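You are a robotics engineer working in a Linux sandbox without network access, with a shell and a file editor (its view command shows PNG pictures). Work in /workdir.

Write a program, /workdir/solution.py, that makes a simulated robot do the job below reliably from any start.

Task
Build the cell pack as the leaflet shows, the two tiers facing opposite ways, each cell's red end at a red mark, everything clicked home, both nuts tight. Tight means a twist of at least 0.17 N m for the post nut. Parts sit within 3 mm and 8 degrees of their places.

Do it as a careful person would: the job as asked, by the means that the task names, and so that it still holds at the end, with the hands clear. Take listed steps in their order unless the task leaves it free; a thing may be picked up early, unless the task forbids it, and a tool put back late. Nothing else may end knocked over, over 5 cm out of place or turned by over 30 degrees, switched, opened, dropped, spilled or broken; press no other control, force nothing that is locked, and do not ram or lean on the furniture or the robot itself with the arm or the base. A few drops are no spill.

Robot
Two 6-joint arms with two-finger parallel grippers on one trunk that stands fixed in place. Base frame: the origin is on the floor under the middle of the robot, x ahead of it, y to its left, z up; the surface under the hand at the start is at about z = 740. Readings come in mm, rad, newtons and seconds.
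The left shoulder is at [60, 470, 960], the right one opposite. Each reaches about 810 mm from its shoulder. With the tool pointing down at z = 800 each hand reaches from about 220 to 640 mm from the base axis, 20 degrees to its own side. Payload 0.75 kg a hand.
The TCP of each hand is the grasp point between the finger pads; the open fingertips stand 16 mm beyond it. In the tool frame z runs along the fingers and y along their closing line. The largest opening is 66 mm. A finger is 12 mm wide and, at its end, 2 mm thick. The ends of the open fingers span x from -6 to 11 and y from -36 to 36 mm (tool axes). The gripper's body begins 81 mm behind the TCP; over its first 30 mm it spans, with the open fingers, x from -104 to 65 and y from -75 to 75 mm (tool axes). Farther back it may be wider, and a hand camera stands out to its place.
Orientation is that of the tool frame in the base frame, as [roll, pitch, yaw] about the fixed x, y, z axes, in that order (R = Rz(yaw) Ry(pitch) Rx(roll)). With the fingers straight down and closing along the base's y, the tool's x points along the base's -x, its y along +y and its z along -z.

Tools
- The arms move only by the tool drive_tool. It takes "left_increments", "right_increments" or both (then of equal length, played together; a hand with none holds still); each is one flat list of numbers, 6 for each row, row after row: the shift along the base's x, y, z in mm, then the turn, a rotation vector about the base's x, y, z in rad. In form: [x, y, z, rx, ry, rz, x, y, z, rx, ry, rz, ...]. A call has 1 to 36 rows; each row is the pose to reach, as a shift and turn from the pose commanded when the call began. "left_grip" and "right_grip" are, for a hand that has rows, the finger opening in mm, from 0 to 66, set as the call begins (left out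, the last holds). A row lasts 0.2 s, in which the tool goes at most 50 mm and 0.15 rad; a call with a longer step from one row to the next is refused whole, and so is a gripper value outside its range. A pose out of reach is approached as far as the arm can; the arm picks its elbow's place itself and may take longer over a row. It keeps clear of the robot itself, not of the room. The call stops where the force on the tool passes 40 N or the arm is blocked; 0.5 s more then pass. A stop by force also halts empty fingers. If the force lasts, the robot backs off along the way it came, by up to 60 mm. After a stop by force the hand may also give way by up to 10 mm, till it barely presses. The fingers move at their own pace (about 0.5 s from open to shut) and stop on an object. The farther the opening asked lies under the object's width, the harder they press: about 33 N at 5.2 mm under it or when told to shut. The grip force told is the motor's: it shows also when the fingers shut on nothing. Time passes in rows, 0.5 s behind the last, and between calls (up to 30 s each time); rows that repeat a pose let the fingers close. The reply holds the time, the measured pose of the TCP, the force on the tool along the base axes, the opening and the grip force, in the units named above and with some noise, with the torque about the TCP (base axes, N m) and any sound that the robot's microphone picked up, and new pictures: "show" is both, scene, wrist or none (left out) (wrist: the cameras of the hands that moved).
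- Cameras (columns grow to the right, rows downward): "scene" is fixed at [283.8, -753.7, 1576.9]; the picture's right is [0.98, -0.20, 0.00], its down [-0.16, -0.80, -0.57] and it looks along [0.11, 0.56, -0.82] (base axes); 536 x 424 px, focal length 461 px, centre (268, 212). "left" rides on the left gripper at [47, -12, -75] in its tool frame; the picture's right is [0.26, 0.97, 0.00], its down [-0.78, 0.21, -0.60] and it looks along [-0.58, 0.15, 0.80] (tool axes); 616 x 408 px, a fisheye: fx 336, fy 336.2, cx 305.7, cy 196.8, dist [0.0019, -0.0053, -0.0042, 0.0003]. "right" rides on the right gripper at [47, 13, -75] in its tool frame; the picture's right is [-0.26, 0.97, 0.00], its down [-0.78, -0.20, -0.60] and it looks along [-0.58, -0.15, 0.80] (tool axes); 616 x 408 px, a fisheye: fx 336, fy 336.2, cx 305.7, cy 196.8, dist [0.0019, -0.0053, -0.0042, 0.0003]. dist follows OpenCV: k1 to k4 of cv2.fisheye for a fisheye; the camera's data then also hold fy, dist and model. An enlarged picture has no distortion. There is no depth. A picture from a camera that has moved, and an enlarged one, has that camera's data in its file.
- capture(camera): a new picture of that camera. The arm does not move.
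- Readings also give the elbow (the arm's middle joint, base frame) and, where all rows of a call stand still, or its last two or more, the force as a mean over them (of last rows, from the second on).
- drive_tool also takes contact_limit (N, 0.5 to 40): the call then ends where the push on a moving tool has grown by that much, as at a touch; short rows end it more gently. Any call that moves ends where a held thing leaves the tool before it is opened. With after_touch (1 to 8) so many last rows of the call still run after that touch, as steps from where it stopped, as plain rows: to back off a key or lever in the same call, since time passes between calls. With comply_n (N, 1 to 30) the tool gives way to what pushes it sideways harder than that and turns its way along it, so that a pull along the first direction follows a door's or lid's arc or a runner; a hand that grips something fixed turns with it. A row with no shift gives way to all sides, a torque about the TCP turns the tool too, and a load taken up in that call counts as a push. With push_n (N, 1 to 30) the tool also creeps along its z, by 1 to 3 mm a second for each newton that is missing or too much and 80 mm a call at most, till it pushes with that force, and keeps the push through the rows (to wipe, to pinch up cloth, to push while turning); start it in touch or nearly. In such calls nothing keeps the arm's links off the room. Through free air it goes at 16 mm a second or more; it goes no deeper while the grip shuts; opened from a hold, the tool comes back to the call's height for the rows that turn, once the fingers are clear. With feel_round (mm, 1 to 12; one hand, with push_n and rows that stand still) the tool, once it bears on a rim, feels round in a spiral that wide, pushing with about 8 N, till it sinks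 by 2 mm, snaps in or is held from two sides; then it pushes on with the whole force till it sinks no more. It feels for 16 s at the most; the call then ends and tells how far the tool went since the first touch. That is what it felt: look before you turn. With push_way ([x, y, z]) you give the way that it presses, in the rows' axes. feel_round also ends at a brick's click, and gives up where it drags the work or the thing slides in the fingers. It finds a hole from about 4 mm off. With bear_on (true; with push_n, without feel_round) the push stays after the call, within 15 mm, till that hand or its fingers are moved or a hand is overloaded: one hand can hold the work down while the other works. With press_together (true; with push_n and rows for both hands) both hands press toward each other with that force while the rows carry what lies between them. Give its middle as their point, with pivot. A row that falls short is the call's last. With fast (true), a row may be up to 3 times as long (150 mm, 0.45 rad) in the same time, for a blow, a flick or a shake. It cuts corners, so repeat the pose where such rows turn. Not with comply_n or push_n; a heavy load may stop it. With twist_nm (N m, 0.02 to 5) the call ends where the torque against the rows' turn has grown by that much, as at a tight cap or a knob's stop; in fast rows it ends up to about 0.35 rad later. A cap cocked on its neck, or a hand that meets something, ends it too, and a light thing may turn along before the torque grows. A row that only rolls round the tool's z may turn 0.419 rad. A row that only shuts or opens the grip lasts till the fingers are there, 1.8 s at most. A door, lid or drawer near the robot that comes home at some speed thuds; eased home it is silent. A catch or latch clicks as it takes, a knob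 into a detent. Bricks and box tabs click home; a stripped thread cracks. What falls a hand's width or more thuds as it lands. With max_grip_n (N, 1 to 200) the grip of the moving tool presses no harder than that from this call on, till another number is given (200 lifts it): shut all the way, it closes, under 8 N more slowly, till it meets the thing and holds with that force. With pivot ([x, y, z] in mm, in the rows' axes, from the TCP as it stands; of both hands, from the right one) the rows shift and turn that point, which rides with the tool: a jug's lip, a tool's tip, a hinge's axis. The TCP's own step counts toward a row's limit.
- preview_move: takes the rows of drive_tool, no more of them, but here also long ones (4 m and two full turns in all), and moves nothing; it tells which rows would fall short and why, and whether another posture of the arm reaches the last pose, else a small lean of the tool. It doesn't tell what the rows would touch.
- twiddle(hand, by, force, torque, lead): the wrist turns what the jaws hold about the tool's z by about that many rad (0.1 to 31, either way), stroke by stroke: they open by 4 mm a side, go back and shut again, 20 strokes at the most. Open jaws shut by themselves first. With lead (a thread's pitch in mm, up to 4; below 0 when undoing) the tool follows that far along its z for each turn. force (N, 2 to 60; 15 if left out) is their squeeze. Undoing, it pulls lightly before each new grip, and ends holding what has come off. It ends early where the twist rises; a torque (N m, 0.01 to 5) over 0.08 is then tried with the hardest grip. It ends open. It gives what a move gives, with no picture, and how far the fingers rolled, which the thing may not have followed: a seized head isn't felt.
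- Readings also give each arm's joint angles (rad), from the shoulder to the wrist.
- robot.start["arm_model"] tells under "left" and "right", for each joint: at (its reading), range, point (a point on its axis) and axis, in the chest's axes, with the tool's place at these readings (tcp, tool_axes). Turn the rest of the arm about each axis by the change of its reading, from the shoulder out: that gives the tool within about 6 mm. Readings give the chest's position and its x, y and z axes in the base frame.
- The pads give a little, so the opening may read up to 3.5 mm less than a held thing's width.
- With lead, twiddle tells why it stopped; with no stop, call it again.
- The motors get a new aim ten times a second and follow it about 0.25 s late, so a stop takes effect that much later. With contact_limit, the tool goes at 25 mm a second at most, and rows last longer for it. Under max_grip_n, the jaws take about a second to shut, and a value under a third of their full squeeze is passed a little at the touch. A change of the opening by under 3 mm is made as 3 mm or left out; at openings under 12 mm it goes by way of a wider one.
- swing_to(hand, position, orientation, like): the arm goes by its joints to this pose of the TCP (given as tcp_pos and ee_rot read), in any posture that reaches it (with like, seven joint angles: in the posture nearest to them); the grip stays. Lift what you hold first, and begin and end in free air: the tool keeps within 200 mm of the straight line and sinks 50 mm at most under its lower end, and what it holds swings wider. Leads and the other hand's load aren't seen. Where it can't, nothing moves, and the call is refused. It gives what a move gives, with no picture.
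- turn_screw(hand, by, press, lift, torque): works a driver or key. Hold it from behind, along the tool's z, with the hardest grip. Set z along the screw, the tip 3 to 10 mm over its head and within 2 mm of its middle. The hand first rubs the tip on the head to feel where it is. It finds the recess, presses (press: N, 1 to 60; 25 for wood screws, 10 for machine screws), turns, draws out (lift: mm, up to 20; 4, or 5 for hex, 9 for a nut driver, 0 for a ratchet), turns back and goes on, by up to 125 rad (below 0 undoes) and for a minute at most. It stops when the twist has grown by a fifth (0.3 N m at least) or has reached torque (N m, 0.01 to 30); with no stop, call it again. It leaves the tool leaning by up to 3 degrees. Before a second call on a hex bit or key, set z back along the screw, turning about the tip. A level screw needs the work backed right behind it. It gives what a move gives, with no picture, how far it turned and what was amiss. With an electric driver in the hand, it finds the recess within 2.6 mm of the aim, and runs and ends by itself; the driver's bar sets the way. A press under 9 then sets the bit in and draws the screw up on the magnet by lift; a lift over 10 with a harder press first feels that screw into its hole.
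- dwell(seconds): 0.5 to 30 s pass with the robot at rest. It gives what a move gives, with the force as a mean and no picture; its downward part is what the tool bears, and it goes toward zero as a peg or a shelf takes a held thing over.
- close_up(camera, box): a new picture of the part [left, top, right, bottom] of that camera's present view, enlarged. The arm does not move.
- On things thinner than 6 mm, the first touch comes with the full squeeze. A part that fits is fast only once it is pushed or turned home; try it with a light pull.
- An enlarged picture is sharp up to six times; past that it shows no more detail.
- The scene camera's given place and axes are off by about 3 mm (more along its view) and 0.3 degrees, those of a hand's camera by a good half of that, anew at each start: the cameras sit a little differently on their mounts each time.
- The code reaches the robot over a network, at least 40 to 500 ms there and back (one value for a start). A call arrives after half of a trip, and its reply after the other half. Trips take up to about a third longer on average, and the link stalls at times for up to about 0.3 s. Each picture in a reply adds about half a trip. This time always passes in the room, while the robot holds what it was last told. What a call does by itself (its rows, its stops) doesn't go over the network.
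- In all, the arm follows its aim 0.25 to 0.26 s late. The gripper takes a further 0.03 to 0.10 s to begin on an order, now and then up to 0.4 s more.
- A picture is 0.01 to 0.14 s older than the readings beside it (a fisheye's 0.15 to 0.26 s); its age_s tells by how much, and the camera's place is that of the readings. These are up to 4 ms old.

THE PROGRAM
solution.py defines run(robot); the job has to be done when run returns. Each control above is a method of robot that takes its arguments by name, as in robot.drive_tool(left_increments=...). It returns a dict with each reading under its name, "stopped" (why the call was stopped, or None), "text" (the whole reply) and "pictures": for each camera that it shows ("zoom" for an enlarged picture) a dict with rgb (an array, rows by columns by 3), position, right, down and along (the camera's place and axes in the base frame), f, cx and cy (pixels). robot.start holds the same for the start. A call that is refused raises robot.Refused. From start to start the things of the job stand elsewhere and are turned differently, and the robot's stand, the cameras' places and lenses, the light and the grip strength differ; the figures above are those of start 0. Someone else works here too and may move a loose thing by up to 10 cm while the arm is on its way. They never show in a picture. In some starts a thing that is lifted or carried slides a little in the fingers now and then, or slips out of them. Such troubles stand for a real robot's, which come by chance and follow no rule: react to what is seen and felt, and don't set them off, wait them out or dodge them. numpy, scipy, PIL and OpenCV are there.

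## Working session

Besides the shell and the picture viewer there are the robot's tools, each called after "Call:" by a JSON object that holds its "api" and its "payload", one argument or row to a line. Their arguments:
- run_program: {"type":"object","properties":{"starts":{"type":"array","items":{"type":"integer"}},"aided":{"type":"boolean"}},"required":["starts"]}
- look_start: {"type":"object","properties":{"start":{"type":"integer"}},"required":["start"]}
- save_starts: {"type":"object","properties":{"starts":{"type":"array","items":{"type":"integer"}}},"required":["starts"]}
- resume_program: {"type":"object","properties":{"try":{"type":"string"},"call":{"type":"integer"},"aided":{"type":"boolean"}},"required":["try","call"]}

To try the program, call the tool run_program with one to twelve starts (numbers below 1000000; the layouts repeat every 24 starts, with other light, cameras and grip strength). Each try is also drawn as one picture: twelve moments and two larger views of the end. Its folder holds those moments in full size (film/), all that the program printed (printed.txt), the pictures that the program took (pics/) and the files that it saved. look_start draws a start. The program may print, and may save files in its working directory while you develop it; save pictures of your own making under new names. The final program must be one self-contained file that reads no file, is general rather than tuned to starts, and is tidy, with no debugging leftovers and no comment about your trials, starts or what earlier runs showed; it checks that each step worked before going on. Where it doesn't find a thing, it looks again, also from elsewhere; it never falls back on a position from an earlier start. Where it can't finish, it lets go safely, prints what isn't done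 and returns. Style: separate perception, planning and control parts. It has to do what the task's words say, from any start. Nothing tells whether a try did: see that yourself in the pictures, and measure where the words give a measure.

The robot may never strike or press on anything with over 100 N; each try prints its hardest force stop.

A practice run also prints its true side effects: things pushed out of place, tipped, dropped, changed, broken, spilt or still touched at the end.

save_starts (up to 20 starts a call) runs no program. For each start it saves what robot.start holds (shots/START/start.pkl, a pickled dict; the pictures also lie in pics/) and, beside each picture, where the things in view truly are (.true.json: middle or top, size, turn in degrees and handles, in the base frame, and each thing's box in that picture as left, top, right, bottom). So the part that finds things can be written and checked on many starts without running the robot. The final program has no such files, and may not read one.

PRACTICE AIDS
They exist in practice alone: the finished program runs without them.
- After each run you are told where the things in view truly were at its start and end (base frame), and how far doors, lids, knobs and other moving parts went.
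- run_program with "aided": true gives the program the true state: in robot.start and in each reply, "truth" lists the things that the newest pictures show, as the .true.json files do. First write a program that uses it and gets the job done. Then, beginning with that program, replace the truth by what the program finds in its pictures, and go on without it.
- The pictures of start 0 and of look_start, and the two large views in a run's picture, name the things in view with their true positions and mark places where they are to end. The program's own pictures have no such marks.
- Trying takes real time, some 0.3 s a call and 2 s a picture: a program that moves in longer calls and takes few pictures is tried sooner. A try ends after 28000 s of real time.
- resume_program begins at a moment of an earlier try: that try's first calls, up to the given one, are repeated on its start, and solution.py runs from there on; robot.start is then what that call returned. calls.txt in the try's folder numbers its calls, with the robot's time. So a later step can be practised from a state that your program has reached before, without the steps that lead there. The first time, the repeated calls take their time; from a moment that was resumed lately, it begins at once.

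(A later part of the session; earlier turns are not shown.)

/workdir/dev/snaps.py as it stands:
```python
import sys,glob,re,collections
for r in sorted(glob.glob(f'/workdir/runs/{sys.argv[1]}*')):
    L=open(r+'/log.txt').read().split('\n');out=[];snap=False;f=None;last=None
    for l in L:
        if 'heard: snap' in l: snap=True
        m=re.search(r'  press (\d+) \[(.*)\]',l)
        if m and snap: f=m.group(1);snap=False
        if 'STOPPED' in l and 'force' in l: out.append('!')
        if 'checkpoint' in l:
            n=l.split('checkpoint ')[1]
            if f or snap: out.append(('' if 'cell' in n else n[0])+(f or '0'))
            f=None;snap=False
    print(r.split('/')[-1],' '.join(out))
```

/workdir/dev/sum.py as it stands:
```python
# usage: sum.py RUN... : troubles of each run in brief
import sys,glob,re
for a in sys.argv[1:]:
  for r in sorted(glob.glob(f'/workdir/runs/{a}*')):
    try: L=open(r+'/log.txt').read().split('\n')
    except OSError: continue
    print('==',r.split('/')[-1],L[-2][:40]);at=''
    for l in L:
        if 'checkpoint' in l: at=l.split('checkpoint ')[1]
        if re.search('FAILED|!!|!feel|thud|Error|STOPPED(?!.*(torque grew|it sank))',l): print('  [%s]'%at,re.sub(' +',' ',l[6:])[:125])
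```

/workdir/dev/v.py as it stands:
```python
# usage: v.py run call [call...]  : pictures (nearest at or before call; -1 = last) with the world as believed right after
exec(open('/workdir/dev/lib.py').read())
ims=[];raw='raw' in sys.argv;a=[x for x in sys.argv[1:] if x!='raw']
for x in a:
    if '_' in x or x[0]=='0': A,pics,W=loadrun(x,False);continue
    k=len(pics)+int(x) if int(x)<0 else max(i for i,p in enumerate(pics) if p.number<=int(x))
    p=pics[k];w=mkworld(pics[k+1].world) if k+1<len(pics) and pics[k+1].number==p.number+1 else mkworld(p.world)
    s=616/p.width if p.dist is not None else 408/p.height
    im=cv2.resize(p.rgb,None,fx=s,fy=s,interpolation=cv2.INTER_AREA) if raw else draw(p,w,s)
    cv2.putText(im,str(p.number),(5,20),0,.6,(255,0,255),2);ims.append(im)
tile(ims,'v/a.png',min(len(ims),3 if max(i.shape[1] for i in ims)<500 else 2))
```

Call:
{"api": "run_program", "payload": {
  "starts": [11,12,17,18,20,21,22,23]
}}

```text
start 11: the program ran to its end; ended at 1928 s after 1195 calls; force stops 1, the hardest at 40 N; side effects: none; picture: runs/043_start11/film.png
truly, at the start (base frame, mm): pack base middle [565.0, -76.0, 782.0], turned -90.0 degrees; upper cell holder middle [569.0, 194.0, 761.0], turned 90.0 degrees; fuse deck middle [567.0, -346.0, 767.0], turned -90.0 degrees; lithium cell middle [452.0, 16.0, 759.0], turned -100.0 degrees; lithium cell middle [421.0, 103.0, 759.0], turned -179.0 degrees; lithium cell middle [468.0, 87.0, 759.0], turned -75.0 degrees; lithium cell middle [429.0, 187.0, 761.0], turned -61.0 degrees; lithium cell middle [420.0, 252.0, 759.0], turned 90.0 degrees; lithium cell middle [420.0, 290.0, 759.0], turned 90.0 degrees; lithium cell middle [418.0, -250.0, 759.0], turned 90.0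 degrees; lithium cell middle [303.0, -360.0, 749.0], turned -137.0 degrees; lithium cell middle [417.0, -326.0, 759.0], turned -90.0 degrees; lithium cell middle [417.0, -364.0, 759.0], turned -90.0 degrees; lithium cell middle [417.0, -402.0, 759.0], turned 90.0 degrees; lithium cell middle [417.0, -440.0, 759.0], turned -90.0 degrees; post nut middle [338.0, -80.0, 748.0], turned -153.0 degrees
truly, at the end (base frame, mm): pack base middle [457.0, -33.0, 782.0], turned -90.0 degrees; upper cell holder middle [459.0, -32.0, 791.0], turned 90.0 degrees; fuse deck middle [459.0, -34.0, 812.0], turned -90.0 degrees; post nut middle [459.0, 66.0, 816.0], turned -9.0 degrees; post nut middle [461.0, -132.0, 816.0], turned 85.0 degrees; yellow blade fuse middle [459.0, -14.0, 827.0], turned 90.0 degrees; green blade fuse middle [459.0, -52.0, 827.0], turned 90.0 degrees; fuse hood middle [459.0, -33.0, 828.0], turned -90.0 degrees; arming link middle [432.0, -90.0, 825.0], turned 90.0 degrees; purple t-shirt middle [654.0, -691.0, 786.0], its own corners (two of the hem, then the upper outer ends) [[752.0, -733.0, 742.0], [720.0, -715.0, 741.0], [751.0, -651.0, 771.0], [750.0, -665.0, 744.0]], the middle of its top edge [596.0, -669.0, 819.0], 12% lying open
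Trouble: the cell does not sit in its place.
built

start 12: the program ran to its end; ended at 3620 s after 1851 calls; force stops 1, the hardest at 40 N; side effects: none; picture: runs/043_start12/film.png
truly, at the start (base frame, mm): pack base middle [574.0, -103.0, 782.0], turned -90.0 degrees; upper cell holder middle [577.0, 167.0, 761.0], turned 90.0 degrees; fuse deck middle [578.0, -373.0, 767.0], turned -90.0 degrees; lithium cell middle [395.0, 44.0, 759.0], turned 70.0 degrees; lithium cell middle [482.0, 73.0, 759.0], turned 51.0 degrees; lithium cell middle [330.0, 140.0, 749.0], turned -149.0 degrees; lithium cell middle [427.0, 186.0, 759.0], turned -90.0 degrees; lithium cell middle [482.0, 273.0, 759.0], turned 153.0 degrees; lithium cell middle [410.0, 295.0, 759.0], turned -122.0 degrees; lithium cell middle [428.0, -278.0, 759.0], turned 90.0 degrees; lithium cell middle [428.0, -316.0, 759.0], turned -90.0 degrees; lithium cell middle [506.0, -313.0, 759.0], turned -1.0 degrees; lithium cell middle [428.0, -392.0, 759.0], turned -90.0 degrees; lithium cell middle [467.0, -525.0, 749.0], turned -95.0 degrees; lithium cell middle [330.0, -476.0, 749.0], turned 46.0 degrees; post nut middle [380.0, -160.0, 758.0], turned 79.0 degrees
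truly, at the end (base frame, mm): pack base middle [509.0, 1.0, 782.0], turned -91.0 degrees; upper cell holder middle [512.0, 1.0, 791.0], turned 89.0 degrees; fuse deck middle [513.0, 1.0, 812.0], turned -90.0 degrees; post nut middle [514.0, 100.0, 816.0], turned 88.0 degrees; post nut middle [511.0, -98.0, 816.0], turned 109.0 degrees; yellow blade fuse middle [513.0, 19.0, 827.0], turned 90.0 degrees; green blade fuse middle [513.0, -19.0, 827.0], turned 90.0 degrees; fuse hood middle [336.0, -61.0, 760.0], turned 90.0 degrees; arming link middle [335.0, -136.0, 745.0], turned -180.0 degrees; cell pack board middle [532.0, -103.0, 751.0], turned -90.0 degrees
Trouble: the cell slipped out of the fingers.
Trouble: the cover cannot be brought to its place.
Trouble: the cover cannot be brought to its place.
Trouble: the cover cannot be brought to its place.
Trouble: the cover cannot be brought to its place.
Trouble: the cover cannot be brought to its place.
Trouble: the cover cannot be brought to its place.
gave up at cover

start 17: the program ran to its end; ended at 2477 s after 1285 calls; force stops 2, the hardest at 48 N; side effects: none; picture: runs/043_start17/film.png
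truly, at the start (base frame, mm): pack base middle [522.0, -70.0, 782.0], turned -89.0 degrees; upper cell holder middle [519.0, 200.0, 761.0], turned 91.0 degrees; fuse deck middle [530.0, -339.0, 767.0], turned -89.0 degrees; lithium cell middle [285.0, 68.0, 749.0], turned 177.0 degrees; lithium cell middle [259.0, 170.0, 749.0], turned 157.0 degrees; lithium cell middle [369.0, 179.0, 759.0], turned 91.0 degrees; lithium cell middle [282.0, 240.0, 749.0], turned -30.0 degrees; lithium cell middle [414.0, 229.0, 760.0], turned -106.0 degrees; lithium cell middle [377.0, 317.0, 759.0], turned -69.0 degrees; lithium cell middle [378.0, -247.0, 759.0], turned 91.0 degrees; lithium cell middle [440.0, -283.0, 759.0], turned -80.0 degrees; lithium cell middle [380.0, -323.0, 759.0], turned -89.0 degrees; lithium cell middle [381.0, -361.0, 759.0], turned -89.0 degrees; lithium cell middle [382.0, -399.0, 759.0], turned 91.0 degrees; lithium cell middle [317.0, -454.0, 758.0], turned -88.0 degrees; post nut middle [410.0, -149.0, 758.0], turned 96.0 degrees
truly, at the end (base frame, mm): pack base middle [459.0, 6.0, 782.0], turned -88.0 degrees; upper cell holder middle [461.0, 5.0, 791.0], turned 92.0 degrees; fuse deck middle [461.0, 5.0, 812.0], turned -88.0 degrees; post nut middle [458.0, 105.0, 816.0], turned 68.0 degrees; post nut middle [465.0, -93.0, 816.0], turned -80.0 degrees; yellow blade fuse middle [460.0, 24.0, 827.0], turned 92.0 degrees; green blade fuse middle [462.0, -15.0, 828.0], turned 92.0 degrees; fuse hood middle [461.0, 5.0, 828.0], turned 92.0 degrees; arming link middle [435.0, -52.0, 825.0], turned 92.0 degrees; purple t-shirt middle [604.0, -641.0, 786.0], its own corners (two of the hem, then the upper outer ends) [[702.0, -684.0, 742.0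], [670.0, -665.0, 741.0], [700.0, -602.0, 771.0], [700.0, -615.0, 744.0]], the middle of its top edge [545.0, -620.0, 819.0], 12% lying open
Trouble: the cell slipped out of the fingers.
Trouble: the cell slipped out of the fingers.
Trouble: the cell slipped out of the fingers.
built

start 18: the program ran to its end; ended at 2500 s after 1295 calls; force stops 3, the hardest at 41 N; side effects: none; picture: runs/043_start18/film.png
truly, at the start (base frame, mm): pack base middle [516.0, 22.0, 782.0], turned -91.0 degrees; upper cell holder middle [524.0, 292.0, 761.0], turned 89.0 degrees; fuse deck middle [515.0, -248.0, 767.0], turned -91.0 degrees; lithium cell middle [372.0, 200.0, 759.0], turned -91.0 degrees; lithium cell middle [373.0, 238.0, 759.0], turned -91.0 degrees; lithium cell middle [344.0, 276.0, 759.0], turned -91.0 degrees; lithium cell middle [374.0, 314.0, 759.0], turned -91.0 degrees; lithium cell middle [449.0, 406.0, 759.0], turned -18.0 degrees; lithium cell middle [354.0, 352.0, 760.0], turned 97.0 degrees; lithium cell middle [286.0, -157.0, 755.0], turned 89.0 degrees; lithium cell middle [425.0, -115.0, 759.0], turned 161.0 degrees; lithium cell middle [365.0, -226.0, 759.0], turned -91.0 degrees; lithium cell middle [441.0, -261.0, 759.0], turned -8.0 degrees; lithium cell middle [364.0, -302.0, 759.0], turned 89.0 degrees; lithium cell middle [287.0, -293.0, 749.0], turned 13.0 degrees; post nut middle [382.0, -30.0, 758.0], turned -16.0 degrees
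truly, at the end (base frame, mm): pack base middle [460.0, -5.0, 782.0], turned -91.0 degrees; upper cell holder middle [462.0, -4.0, 791.0], turned 89.0 degrees; fuse deck middle [463.0, -4.0, 812.0], turned -91.0 degrees; lithium cell middle [462.0, -79.0, 769.0], turned -91.0 degrees; post nut middle [465.0, 94.0, 816.0], turned -85.0 degrees; post nut middle [461.0, -104.0, 816.0], turned -171.0 degrees; yellow blade fuse middle [464.0, 15.0, 827.0], turned 89.0 degrees; green blade fuse middle [463.0, -24.0, 827.0], turned 89.0 degrees; fuse hood middle [463.0, -4.0, 828.0], turned 89.0 degrees; arming link middle [434.0, -60.0, 825.0], turned 88.0 degrees; purple t-shirt middle [604.0, -541.0, 786.0], its own corners (two of the hem, then the upper outer ends) [[702.0, -584.0, 742.0], [670.0, -565.0, 741.0], [700.0, -502.0, 771.0], [700.0, -515.0, 744.0]], the middle of its top edge [545.0, -520.0, 819.0], 12% lying open
Trouble: the cell does not sit in its place.
Trouble: no hand can get at the yellow fuse.
built

start 20: the program ran to its end; ended at 2258 s after 1275 calls; force stops 0; side effects: none; picture: runs/043_start20/film.png
truly, at the start (base frame, mm): pack base middle [525.0, -58.0, 782.0], turned -89.0 degrees; upper cell holder middle [523.0, 212.0, 761.0], turned 91.0 degrees; fuse deck middle [534.0, -327.0, 767.0], turned -89.0 degrees; lithium cell middle [299.0, 19.0, 749.0], turned -4.0 degrees; lithium cell middle [374.0, 153.0, 759.0], turned -89.0 degrees; lithium cell middle [257.0, 107.0, 749.0], turned -137.0 degrees; lithium cell middle [372.0, 229.0, 759.0], turned -89.0 degrees; lithium cell middle [372.0, 267.0, 759.0], turned 91.0 degrees; lithium cell middle [348.0, 326.0, 759.0], turned -90.0 degrees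; lithium cell middle [356.0, -204.0, 759.0], turned -29.0 degrees; lithium cell middle [383.0, -273.0, 759.0], turned -89.0 degrees; lithium cell middle [446.0, -306.0, 759.0], turned 174.0 degrees; lithium cell middle [312.0, -339.0, 749.0], turned 0.0 degrees; lithium cell middle [307.0, -424.0, 755.0], turned -88.0 degrees; lithium cell middle [425.0, -454.0, 759.0], turned 87.0 degrees; post nut middle [360.0, -126.0, 758.0], turned -89.0 degrees
truly, at the end (base frame, mm): pack base middle [457.0, 2.0, 782.0], turned -89.0 degrees; upper cell holder middle [459.0, 1.0, 791.0], turned 91.0 degrees; fuse deck middle [459.0, 1.0, 812.0], turned -89.0 degrees; post nut middle [461.0, -97.0, 816.0], turned -124.0 degrees; post nut middle [459.0, 101.0, 816.0], turned 146.0 degrees; yellow blade fuse middle [459.0, 20.0, 827.0], turned 91.0 degrees; green blade fuse middle [459.0, -19.0, 828.0], turned 91.0 degrees; fuse hood middle [459.0, 1.0, 828.0], turned 91.0 degrees; arming link middle [431.0, -56.0, 825.0], turned 90.0 degrees; purple t-shirt middle [604.0, -641.0, 786.0], its own corners (two of the hem, then the upper outer ends) [[702.0, -684.0, 742.0], [670.0, -665.0, 741.0], [700.0, -602.0, 771.0], [700.0, -615.0, 744.0]], the middle of its top edge [545.0, -620.0, 819.0], 12% lying open
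built

start 21: the program ran to its end; ended at 2571 s after 1227 calls; force stops 0; side effects: none; picture: runs/043_start21/film.png
truly, at the start (base frame, mm): pack base middle [524.0, 35.0, 782.0], turned -91.0 degrees; upper cell holder middle [531.0, 305.0, 761.0], turned 89.0 degrees; fuse deck middle [523.0, -235.0, 767.0], turned -91.0 degrees; lithium cell middle [418.0, 197.0, 759.0], turned 110.0 degrees; lithium cell middle [298.0, 180.0, 749.0], turned 170.0 degrees; lithium cell middle [380.0, 289.0, 759.0], turned 89.0 degrees; lithium cell middle [450.0, 291.0, 759.0], turned 21.0 degrees; lithium cell middle [317.0, 333.0, 758.0], turned 92.0 degrees; lithium cell middle [466.0, 527.0, 749.0], turned -103.0 degrees; lithium cell middle [374.0, -137.0, 759.0], turned 89.0 degrees; lithium cell middle [374.0, -175.0, 759.0], turned -91.0 degrees; lithium cell middle [373.0, -213.0, 759.0], turned -91.0 degrees; lithium cell middle [373.0, -251.0, 759.0], turned -91.0 degrees; lithium cell middle [253.0, -344.0, 749.0], turned 28.0 degrees; lithium cell middle [408.0, -311.0, 759.0], turned -97.0 degrees; post nut middle [371.0, 18.0, 759.0], turned 155.0 degrees
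truly, at the end (base frame, mm): pack base middle [451.0, 16.0, 782.0], turned -91.0 degrees; upper cell holder middle [453.0, 16.0, 791.0], turned 89.0 degrees; fuse deck middle [453.0, 15.0, 812.0], turned -91.0 degrees; post nut middle [456.0, 114.0, 816.0], turned 88.0 degrees; post nut middle [452.0, -83.0, 816.0], turned -91.0 degrees; yellow blade fuse middle [454.0, 34.0, 827.0], turned 89.0 degrees; green blade fuse middle [453.0, -4.0, 827.0], turned 89.0 degrees; fuse hood middle [453.0, 15.0, 828.0], turned -91.0 degrees; arming link middle [424.0, -41.0, 825.0], turned 89.0 degrees; purple t-shirt middle [604.0, -541.0, 786.0], its own corners (two of the hem, then the upper outer ends) [[702.0, -584.0, 742.0], [670.0, -565.0, 741.0], [700.0, -502.0, 771.0], [700.0, -515.0, 744.0]], the middle of its top edge [545.0, -520.0, 819.0], 12% lying open
Trouble: the cover slipped out of the fingers.
built

start 22: the program ran to its end; ended at 2429 s after 1379 calls; force stops 1, the hardest at 40 N; side effects: none; picture: runs/043_start22/film.png
truly, at the start (base frame, mm): pack base middle [520.0, -80.0, 782.0], turned -91.0 degrees; upper cell holder middle [530.0, 190.0, 761.0], turned 89.0 degrees; fuse deck middle [517.0, -350.0, 767.0], turned -91.0 degrees; lithium cell middle [378.0, 99.0, 759.0], turned -91.0 degrees; lithium cell middle [261.0, 141.0, 749.0], turned 137.0 degrees; lithium cell middle [440.0, 146.0, 759.0], turned -127.0 degrees; lithium cell middle [382.0, 165.0, 759.0], turned -177.0 degrees; lithium cell middle [280.0, 271.0, 749.0], turned 134.0 degrees; lithium cell middle [453.0, 246.0, 759.0], turned 159.0 degrees; lithium cell middle [293.0, -250.0, 749.0], turned 9.0 degrees; lithium cell middle [368.0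, -289.0, 759.0], turned -91.0 degrees; lithium cell middle [367.0, -327.0, 759.0], turned -91.0 degrees; lithium cell middle [366.0, -365.0, 759.0], turned -91.0 degrees; lithium cell middle [321.0, -468.0, 759.0], turned 66.0 degrees; lithium cell middle [451.0, -583.0, 749.0], turned 90.0 degrees; post nut middle [409.0, -178.0, 758.0], turned -100.0 degrees
truly, at the end (base frame, mm): pack base middle [478.0, 7.0, 782.0], turned -90.0 degrees; upper cell holder middle [480.0, 7.0, 791.0], turned 90.0 degrees; fuse deck middle [482.0, 7.0, 812.0], turned -90.0 degrees; post nut middle [481.0, 106.0, 816.0], turned -68.0 degrees; post nut middle [481.0, -92.0, 816.0], turned -73.0 degrees; yellow blade fuse middle [482.0, 26.0, 827.0], turned 90.0 degrees; green blade fuse middle [482.0, -12.0, 827.0], turned -90.0 degrees; fuse hood middle [482.0, 7.0, 828.0], turned -90.0 degrees; arming link middle [454.0, -49.0, 825.0], turned 90.0 degrees; purple t-shirt middle [604.0, -691.0, 786.0], its own corners (two of the hem, then the upper outer ends) [[702.0, -733.0, 742.0], [670.0, -715.0, 741.0], [701.0, -651.0, 771.0], [700.0, -665.0, 744.0]], the middle of its top edge [546.0, -669.0, 819.0], 12% lying open
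Trouble: the cell does not sit in its place.
Trouble: the green fuse does not sit in its place.
built

start 23: the program ran to its end; ended at 2067 s after 1217 calls; force stops 0; side effects: none; picture: runs/043_start23/film.png
truly, at the start (base frame, mm): pack base middle [576.0, -34.0, 782.0], turned -89.0 degrees; upper cell holder middle [573.0, 236.0, 761.0], turned 91.0 degrees; fuse deck middle [584.0, -304.0, 767.0], turned -89.0 degrees; lithium cell middle [447.0, 48.0, 759.0], turned 66.0 degrees; lithium cell middle [424.0, 176.0, 759.0], turned -89.0 degrees; lithium cell middle [423.0, 214.0, 759.0], turned 91.0 degrees; lithium cell middle [328.0, 196.0, 749.0], turned -178.0 degrees; lithium cell middle [485.0, 244.0, 759.0], turned -6.0 degrees; lithium cell middle [374.0, 342.0, 759.0], turned 104.0 degrees; lithium cell middle [440.0, -187.0, 759.0], turned 100.0 degrees; lithium cell middle [433.0, -249.0, 759.0], turned -89.0 degrees; lithium cell middle [434.0, -287.0, 759.0], turned -89.0 degrees; lithium cell middle [336.0, -290.0, 749.0], turned 51.0 degrees; lithium cell middle [435.0, -363.0, 759.0], turned 91.0 degrees; lithium cell middle [319.0, -453.0, 749.0], turned 54.0 degrees; post nut middle [409.0, -75.0, 758.0], turned -130.0 degrees
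truly, at the end (base frame, mm): pack base middle [468.0, 10.0, 782.0], turned -89.0 degrees; upper cell holder middle [470.0, 11.0, 791.0], turned 91.0 degrees; fuse deck middle [470.0, 10.0, 812.0], turned -89.0 degrees; post nut middle [469.0, 109.0, 816.0], turned 43.0 degrees; post nut middle [472.0, -89.0, 816.0], turned 70.0 degrees; yellow blade fuse middle [470.0, 29.0, 827.0], turned 91.0 degrees; green blade fuse middle [470.0, -9.0, 827.0], turned 91.0 degrees; fuse hood middle [470.0, 10.0, 828.0], turned -89.0 degrees; arming link middle [443.0, -46.0, 825.0], turned 91.0 degrees; purple t-shirt middle [654.0, -641.0, 786.0], its own corners (two of the hem, then the upper outer ends) [[752.0, -683.0, 742.0], [720.0, -665.0, 741.0], [751.0, -601.0, 771.0], [750.0, -615.0, 744.0]], the middle of its top edge [595.0, -619.0, 819.0], 12% lying open
built
```

```bash
cd /workdir; python3 dev/sum.py 043 | cut -c1-130 | grep -v "survey 0 220" | awk '!s[$0]++' | head -90; python3 dev/snaps.py 043; awk '/checkpoint green fuse/{f=1} f' runs/043_start12/log.txt | grep "approach\|released\|measure" | head -24 | cut -c1-150
```

```text
== 043_start11  1928 c1195 == checkpoint away
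  [lower cell 2] c423 STOPPED drive_tool stopped in row 5 (right hand): the force on the tool passed its limit at 40 N (the readin
  [lower cell 2] c441 FAILED the cell does not sit in its place
== 043_start12  3620 c1851 FAILED the cover cannot be b
  [lower cell 2] c366 STOPPED drive_tool stopped in row 6 (right hand): the held thing left the tool; the commanded pose is now th
  [lower cell 2] c366 FAILED the cell slipped out of the fingers
  [lower cell 2] c374 !! look_for cell(490 -293 794 y-2 e34)
  [right nut] c1037 STOPPED drive_tool stopped in row 5 (right hand): the force on the tool passed its limit at 40 N (the readings
  [green fuse] c1212 FAILED the cover cannot be brought to its place
  [green fuse] c1339 FAILED the cover cannot be brought to its place
  [green fuse] c1468 FAILED the cover cannot be brought to its place
  [green fuse] c1593 FAILED the cover cannot be brought to its place
  [green fuse] c1722 FAILED the cover cannot be brought to its place
  [green fuse] c1851 FAILED the cover cannot be brought to its place
== 043_start17  2477 c1285 == checkpoint away
  [lower cell 1] c318 STOPPED drive_tool stopped in row 1 (right hand): the held thing left the tool; the commanded pose is now th
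  [lower cell 1] c318 FAILED the cell slipped out of the fingers
  [lower cell 1] c326 !! look_for cell(312 -447 800 y7 e78)
  [lower cell 2] c375 STOPPED drive_tool stopped in row 6 (right hand): the held thing left the tool; the commanded pose is now th
  [lower cell 2] c375 FAILED the cell slipped out of the fingers
  [lower cell 2] c383 !! look_for cell(440 -255 792 y0 e66)
  [upper cell 3] c672 STOPPED drive_tool stopped in row 4 (right hand): the held thing left the tool; the commanded pose is now th
  [upper cell 3] c672 FAILED the cell slipped out of the fingers
  [upper cell 3] c681 !! look_for cell(418 -305 779 y-1 e96)
  [fuse deck] c803 !feel [ 0.72 0.12 -0.93 -1.3 -0.75 -0. ]
  [yellow fuse] c1094 STOPPED drive_tool stopped in row 5 (right hand): the force on the tool passed its limit at 40 N (the readin
  [yellow fuse] c1115 STOPPED drive_tool stopped in row 2 (right hand): the force on the tool passed its limit at 48 N (the readin
== 043_start18  2500 c1295 == checkpoint away
  [lower cell 3] c421 STOPPED drive_tool stopped in row 5 (left hand): the force on the tool passed its limit at 41 N (the reading
  [lower cell 3] c440 FAILED the cell does not sit in its place
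  [right nut] c982 !! clarify yell(306 154 752 y-155 e29)
  [right nut] c989 !! clarify yell(305 154 752 y-152 e29)
  [right nut] c993 !! clarify yell(307 154 752 y-151 e29)
  [right nut] c997 !! clarify yell(306 155 752 y-152 e29)
  [right nut] c1002 !! clarify yell(306 154 752 y-152 e29)
  [right nut] c1006 FAILED no hand can get at the yellow fuse
  [yellow fuse] c1111 !feel [-0.63 1.02 -6.18 -2.6 -2.05 2.43]
  [yellow fuse] c1134 STOPPED drive_tool stopped in row 5 (right hand): the force on the tool passed its limit at 40 N (the readin
  [yellow fuse] c1150 STOPPED drive_tool stopped in row 2 (right hand): the force on the tool passed its limit at 40 N (the readin
== 043_start20  2257 c1275 == checkpoint away
  [fuse deck] c681 !! survey 0 380
  [left nut] c858 !! survey 0 380
  [cover] c1211 !! clarify plug(446 -185 755 y-45 e49)
  [cover] c1219 !! clarify plug(446 -185 756 y-45 e49)
  [cover] c1229 !! clarify plug(447 -184 756 y-45 e49)
  [cover] c1237 !! clarify plug(446 -185 756 y-45 e49)
== 043_start21  2571 c1227 == checkpoint away
  [green fuse] c1050 STOPPED drive_tool stopped in row 7 (left hand): the held thing left the tool; the commanded pose is now the 
  [green fuse] c1050 FAILED the cover slipped out of the fingers
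  [green fuse] c1056 !! look_for cove(385 -20 838 y-91 e0)
== 043_start22  2429 c1379 == checkpoint away
  [lower cell 2] c420 STOPPED drive_tool stopped in row 3 (right hand): the force on the tool passed its limit at 40 N (the readin
  [lower cell 2] c439 FAILED the cell does not sit in its place
  [right nut] c1076 !feel [ 1.45 0.68 -2.23 0.22 -1.86 -1.35]
  [right nut] c1076 enter yellow fuse 0.00 [9.1 9.2] !!
  [yellow fuse] c1130 !feel [ 5.68 -1.41 -11.12 1.3 -1.42 0.23]
  [yellow fuse] c1172 FAILED the green fuse does not sit in its place
  [green fuse] c1324 !feel [ -0.36 -0.19 -12.25 -1.34 -1.43 -1. ]
== 043_start23  2067 c1217 == checkpoint away
  [fuse deck] c718 !feel [ 1.02 0.11 -0.88 -1.08 0.4 -0.15]
  [right nut] c1006 !feel [-0.44 0.49 -3.98 1.28 -2.12 -0.33]
  [yellow fuse] c1047 !feel [-0.33 -0.12 -3.57 1.28 -1.72 -0.16]
043_start11 11 16 11 16 ! 21 16 21 11 6 11 6 21 y16 g16 c21 p6
043_start12 11 11 11 21 11 16 16 16 16 11 11 11 ! y21 g16
043_start17 16 11 16 11 21 16 6 11 11 11 16 16 y16 ! ! g11 c6 p11
043_start18 11 11 11 11 16 ! 11 11 16 6 6 11 16 y16 ! ! g11 c16 p6
043_start20 11 11 11 11 11 21 11 11 6 11 11 11 y16 g21 c6 p11
043_start21 11 11 11 11 6 16 11 21 11 11 6 16 y21 g16 c11 p11
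043_start22 11 16 16 16 ! 16 11 11 6 21 11 11 11 y21 g21 c11 p21
043_start23 11 11 11 11 11 16 6 21 16 16 16 6 y16 g16 c16 p21
 2007 c1095 approach l cove(371 -49 762 y-118 e0) cost 9.81 tilts 40 45 w 40.20 52.20 to [324.59 -49.95 780.  ]
 2023 c1101   measure cover 0.97 178 [ 0.43 -1.65 -0.8  -0.07 -0.55 -0.09]
 2050 c1114   released cove(341 -61 781 y-14 e0) in pack [-195.37  -53.7    31.03   81.21   47.53   46.64] gap 51.90
 2053 c1116 approach r cove(341 -61 781 y-14 e0) cost 1.96 tilts 46 45 w 20.00 32.00 to [342. -60. 740.]
 2074 c1122   measure cover 0.93 60 [ 0.82  0.61 -1.22 -1.33 -1.21 -0.4 ]
 2102 c1135   released cove(340 -59 759 y90 e0) in pack [-179.59  -61.95  -11.63   -0.13    0.49    0.35] gap 32.00
 2105 c1137 approach r cove(340 -59 759 y90 e0) cost 0.00 tilts 0 0 w 20.00 32.00 to [342. -60. 740.]
 2116 c1141   measure cover 0.98 154 [0.58 0.48 2.62 0.69 0.96 1.3 ]
 2135 c1153   released cove(341 -62 762 y90 e0) in pack [-178.    -65.03   -8.63   -0.67    0.44    0.31] gap 32.00
 2138 c1155 approach r cove(341 -62 762 y90 e0) cost 0.00 tilts 1 0 w 20.00 32.00 to [342. -60. 740.]
 2146 c1159   measure cover 0.97 151 [-0.06  0.31 -0.69  1.41  1.01 -0.19]
 2174 c1172   released cove(342 -61 763 y90 e0) in pack [-177.05  -63.74   -7.23   -0.25    0.49    0.4 ] gap 32.00
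 2177 c1174 approach r cove(342 -61 763 y90 e0) cost 0.00 tilts 0 0 w 20.00 32.00 to [342. -60. 740.]
 2191 c1179   measure cover 0.99 153 [ 0.16  0.21 -1.2  -0.11 -1.28  0.1 ]
 2211 c1191   released cove(340 -62 761 y90 e0) in pack [-179.23  -64.71   -9.25   -0.5     0.18    0.36] gap 32.00
 2214 c1193 approach r cove(340 -62 761 y90 e0) cost 0.00 tilts 0 0 w 20.00 32.00 to [342. -60. 740.]
 2223 c1197   measure cover 0.99 155 [ 0.55  0.39  0.29  0.43 -1.02  0.21]
 2250 c1210   released cove(342 -64 760 y90 e0) in pack [-177.67  -66.75  -10.24   -0.85    0.27    0.25] gap 32.00
 2268 c1220 approach r cove(342 -64 760 y90 e0) cost 0.00 tilts 1 0 w 20.00 32.00 to [342. -60. 740.]
 2288 c1226   measure cover 0.99 151 [ 0.09  0.11  1.6   0.72 -1.02 -0.27]
 2315 c1239   released cove(341 -61 761 y90 e0) in pack [-176.32  -66.32  -10.15   -0.67    0.54    1.11] gap 32.00
 2318 c1241 approach r cove(341 -61 761 y90 e0) cost 0.00 tilts 1 0 w 20.00 32.00 to [342. -60. 740.]
 2332 c1246   measure cover 0.99 153 [-0.71  0.04  0.6   1.03  1.04  0.19]
 2359 c1259   released cove(341 -61 761 y90 e0) in pack [-176.73  -66.32   -9.55   -0.88    0.63    1.12] gap 32.00
```

```bash
cd /workdir; for x in "11 40[0-9]\|41[0-9]\|42[0-9]\|43[0-9]\|44[0-1]" "18 40[0-9]\|41[0-9]\|42[0-9]\|43[0-9]\|440" "22 40[0-9]\|41[0-9]\|42[0-9]\|43[0-9]"; do set -- $x; echo == $1; grep " c\($2\) " runs/043_start$1/log.txt | grep -v "unsteady" | cut -c1-150 | tail -22; done; python3 dev/v.py 043_start11 416 431 043_start18 414 429 043_start22 413 428 raw
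```

```text
== 11
  700 c403   held 0.83 150 [-0.27  0.12  0.15 -0.08 -1.19 -0.59]
  702 c404   pack True [ 0.18  0.18 -0.2   0.35 -0.03  0.19] [467.48 -35.84 749.29]
  705 c407   align 1.80 -> 0.86 in 2, above 7.9
  707 c408   sink 14.92 [ -2.01  -3.23 -13.76] F [5.3, 3.1, 3.9]
  709 c409   enter lower cell 3 0.00 [9.03 8.96] 
  709 c409   let go cell 16.90
  710 c410   released cell(459 -56 777 y-0 e77) in pack [ -0.43 -20.47  28.25  -0.13   0.06   0.09] gap 21.10
  718 c416   align 2.41 -> 1.02 in 2, above 5.1
  719 c417   sink 7.06 [-1.49 -1.76 -8.05] F [1.1, 0.7, 3.0]
  729 c423 STOPPED drive_tool stopped in row 5 (right hand): the force on the tool passed its limit at 40 N (the readings are from after the
  730 c424   press 31 [-4.14  0.08 -2.88] from [-1.53 -0.51  9.51] tilt15 [-7. -5.  1.]
  737 c430   pack True [ 0.26 -0.32  0.18  0.02 -0.09 -0.04] [467.74 -36.16 749.47]
  737 c431   seated cell 0.15 28 [ 0.01 -0.08  3.77  0.02 -0.08  0.1 ]
  744 c435   pack True [-0.32 -0.19  0.42 -0.22 -0.19 -0.18] [467.42 -36.35 749.89]
  744 c436   seated cell 0.11 27 [ 0.2  -0.04 12.09 -0.    0.25 -0.01]
  753 c440   pack True [ 0.17 -0.17 -0.54  0.01  0.1  -0.06] [467.59 -36.52 749.35]
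  753 c441   seated cell 0.21 47 [ 0.18  0.15 13.22  0.03 -0.28  0.02]
  753 c441 FAILED the cell does not sit in its place
== 18
  813 c401   held 0.92 194 [ 0.35  0.43 -0.57 -0.04  0.33 -0.02]
  815 c402   pack True [ 0.06 -0.97  0.05  0.19 -0.16  0.25] [465.04  -6.85 749.83]
  818 c404   align 2.27 -> 0.37 in 1, above 5.7
  820 c405   sink 12.74 [ -1.56   2.51 -13.1 ] F [-2.4, 2.8, 3.6]
  822 c406   enter lower cell 4 0.00 [7.82 8.03] 
  822 c406   let go cell 16.90
  823 c407   released cell(458 12 777 y-1 e68) in pack [-0.01 19.1  27.18  0.16 -0.19 -0.14] gap 20.50
  832 c413   pack True [ 0.08  0.04  0.31  0.13  0.07 -0.01] [465.12  -6.81 750.14]
  834 c414   align 0.34 -> 0.34 in 0, above 6.6
  836 c415   sink 8.62 [-0.5   0.42 -7.54] F [3.6, -6.2, 3.5]
  847 c421 STOPPED drive_tool stopped in row 5 (left hand): the force on the tool passed its limit at 41 N (the readings are from after the 
  849 c422   press 31 [-1.05 -0.99  9.22] from [ 0.25 -0.87 11.57] tilt23 [-6. 10.  2.]
  863 c429   pack True [ 0.36  0.45 -0.22 -0.13  0.17 -0.02] [465.48  -6.36 749.91]
  863 c430   seated cell 0.39 79 [-0.01  0.14 10.79 -0.04 -0.23 -0.47]
  872 c434   pack True [ 0.19  0.12  0.26 -0.05 -0.29 -0.05] [465.68  -6.24 750.17]
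  872 c435   seated cell 0.17 43 [-0.03 -0.03  5.72 -0.01  0.01  0.02]
  881 c439   pack True [-0.08  0.3  -0.39  0.03  0.22  0.09] [465.6   -5.95 749.78]
  881 c440   seated cell 0.34 64 [-0.03  0.07 10.73  0.01 -0.3   0.14]
  881 c440 FAILED the cell does not sit in its place
== 22
  745 c400   held 0.90 191 [-0.06 -0.15 -0.19 -0.1   0.26 -0.08]
  747 c401   pack True [ 0.01 -0.07  0.16 -0.07 -0.17 -0.03] [486.41   1.11 749.93]
  750 c403   align 2.20 -> 1.07 in 1, above 5.9
  752 c404   sink 12.94 [ -2.03  -2.2  -12.75] F [5.0, 4.3, 3.2]
  753 c405   enter lower cell 3 0.00 [8.75 8.83] 
  753 c405   let go cell 16.80
  755 c406   released cell(478 -19 778 y-1 e100) in pack [ -0.59 -20.45  28.04  -0.03  -0.07   0.08] gap 20.80
  762 c412   pack True [-0.35 -0.41 -0.07 -0.03  0.22 -0.09] [486.06   0.7  749.86]
  766 c414   align 1.38 -> 0.14 in 1, above 5.2
  767 c415   sink 7.19 [-1.6  -1.68 -6.26] F [-0.3, -0.2, 4.3]
  775 c420 STOPPED drive_tool stopped in row 3 (right hand): the force on the tool passed its limit at 40 N (the readings are from after the
  777 c421   press 26 [1.47 2.35 9.3 ] from [-0.73 -0.41 11.43] tilt22 [-0. -1.  2.]
  789 c428   pack True [ 0.77 -0.15 -0.05  0.36 -0.08  0.07] [486.83   0.55 749.81]
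  789 c429   seated cell 0.18 23 [-0.02  0.1  -0.57 -0.    0.02  0.15]
  796 c433   pack True [-0.69  0.48  0.2   0.02 -0.16  0.05] [486.14   1.04 750.01]
  796 c434   seated cell 0.10 15 [-0.11  0.03 -0.33 -0.01 -0.15  0.  ]
  806 c438   pack True [ 0.16 -0.61 -0.18 -0.16  0.13 -0.18] [486.3    0.43 749.82]
  806 c439   seated cell 0.35 54 [0.2  0.53 4.48 0.   0.01 0.38]
  806 c439 FAILED the cell does not sit in its place
```

View /workdir/v/a.png

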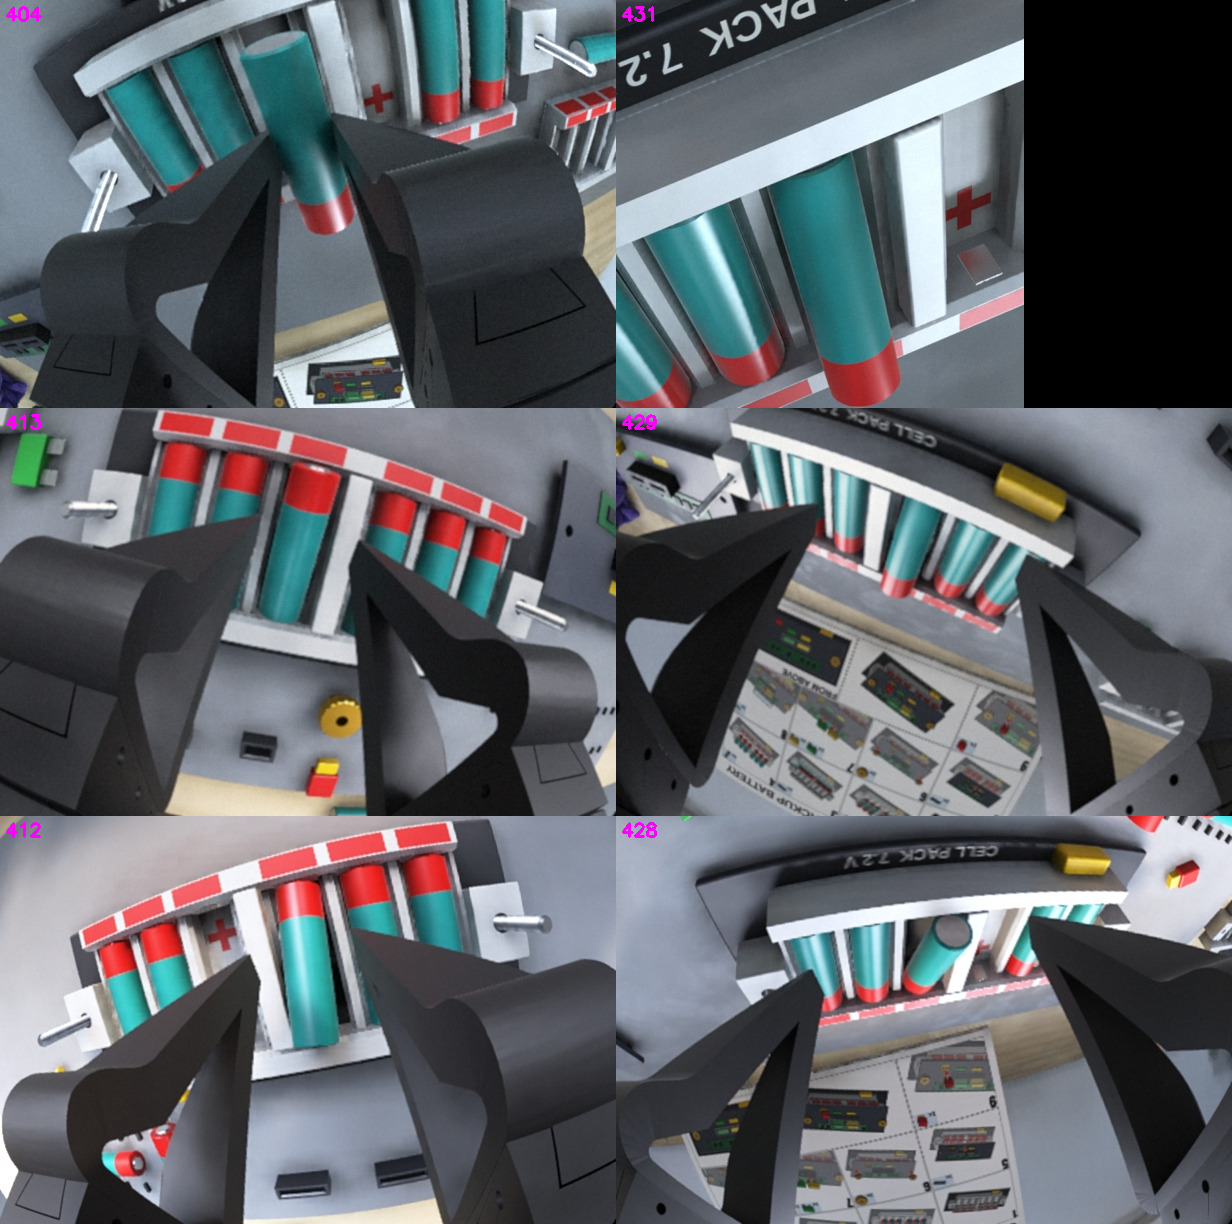

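```bash
cd /workdir; wc -l src/*.py; ls runs 2>/dev/null | tail -5; ls
```

```text
   152 src/a_geometry.py
   198 src/b_parts.py
   305 src/c_vision.py
   186 src/d_arm.py
   122 src/e_world.py
   342 src/f_find.py
   245 src/g_plan.py
   251 src/h_control.py
   486 src/i_skills.py
   194 src/j_job.py
  2481 total
043_start18
043_start20
043_start21
043_start22
043_start23
dev
pics
runs
shots
solution.py
src
start0
v
```

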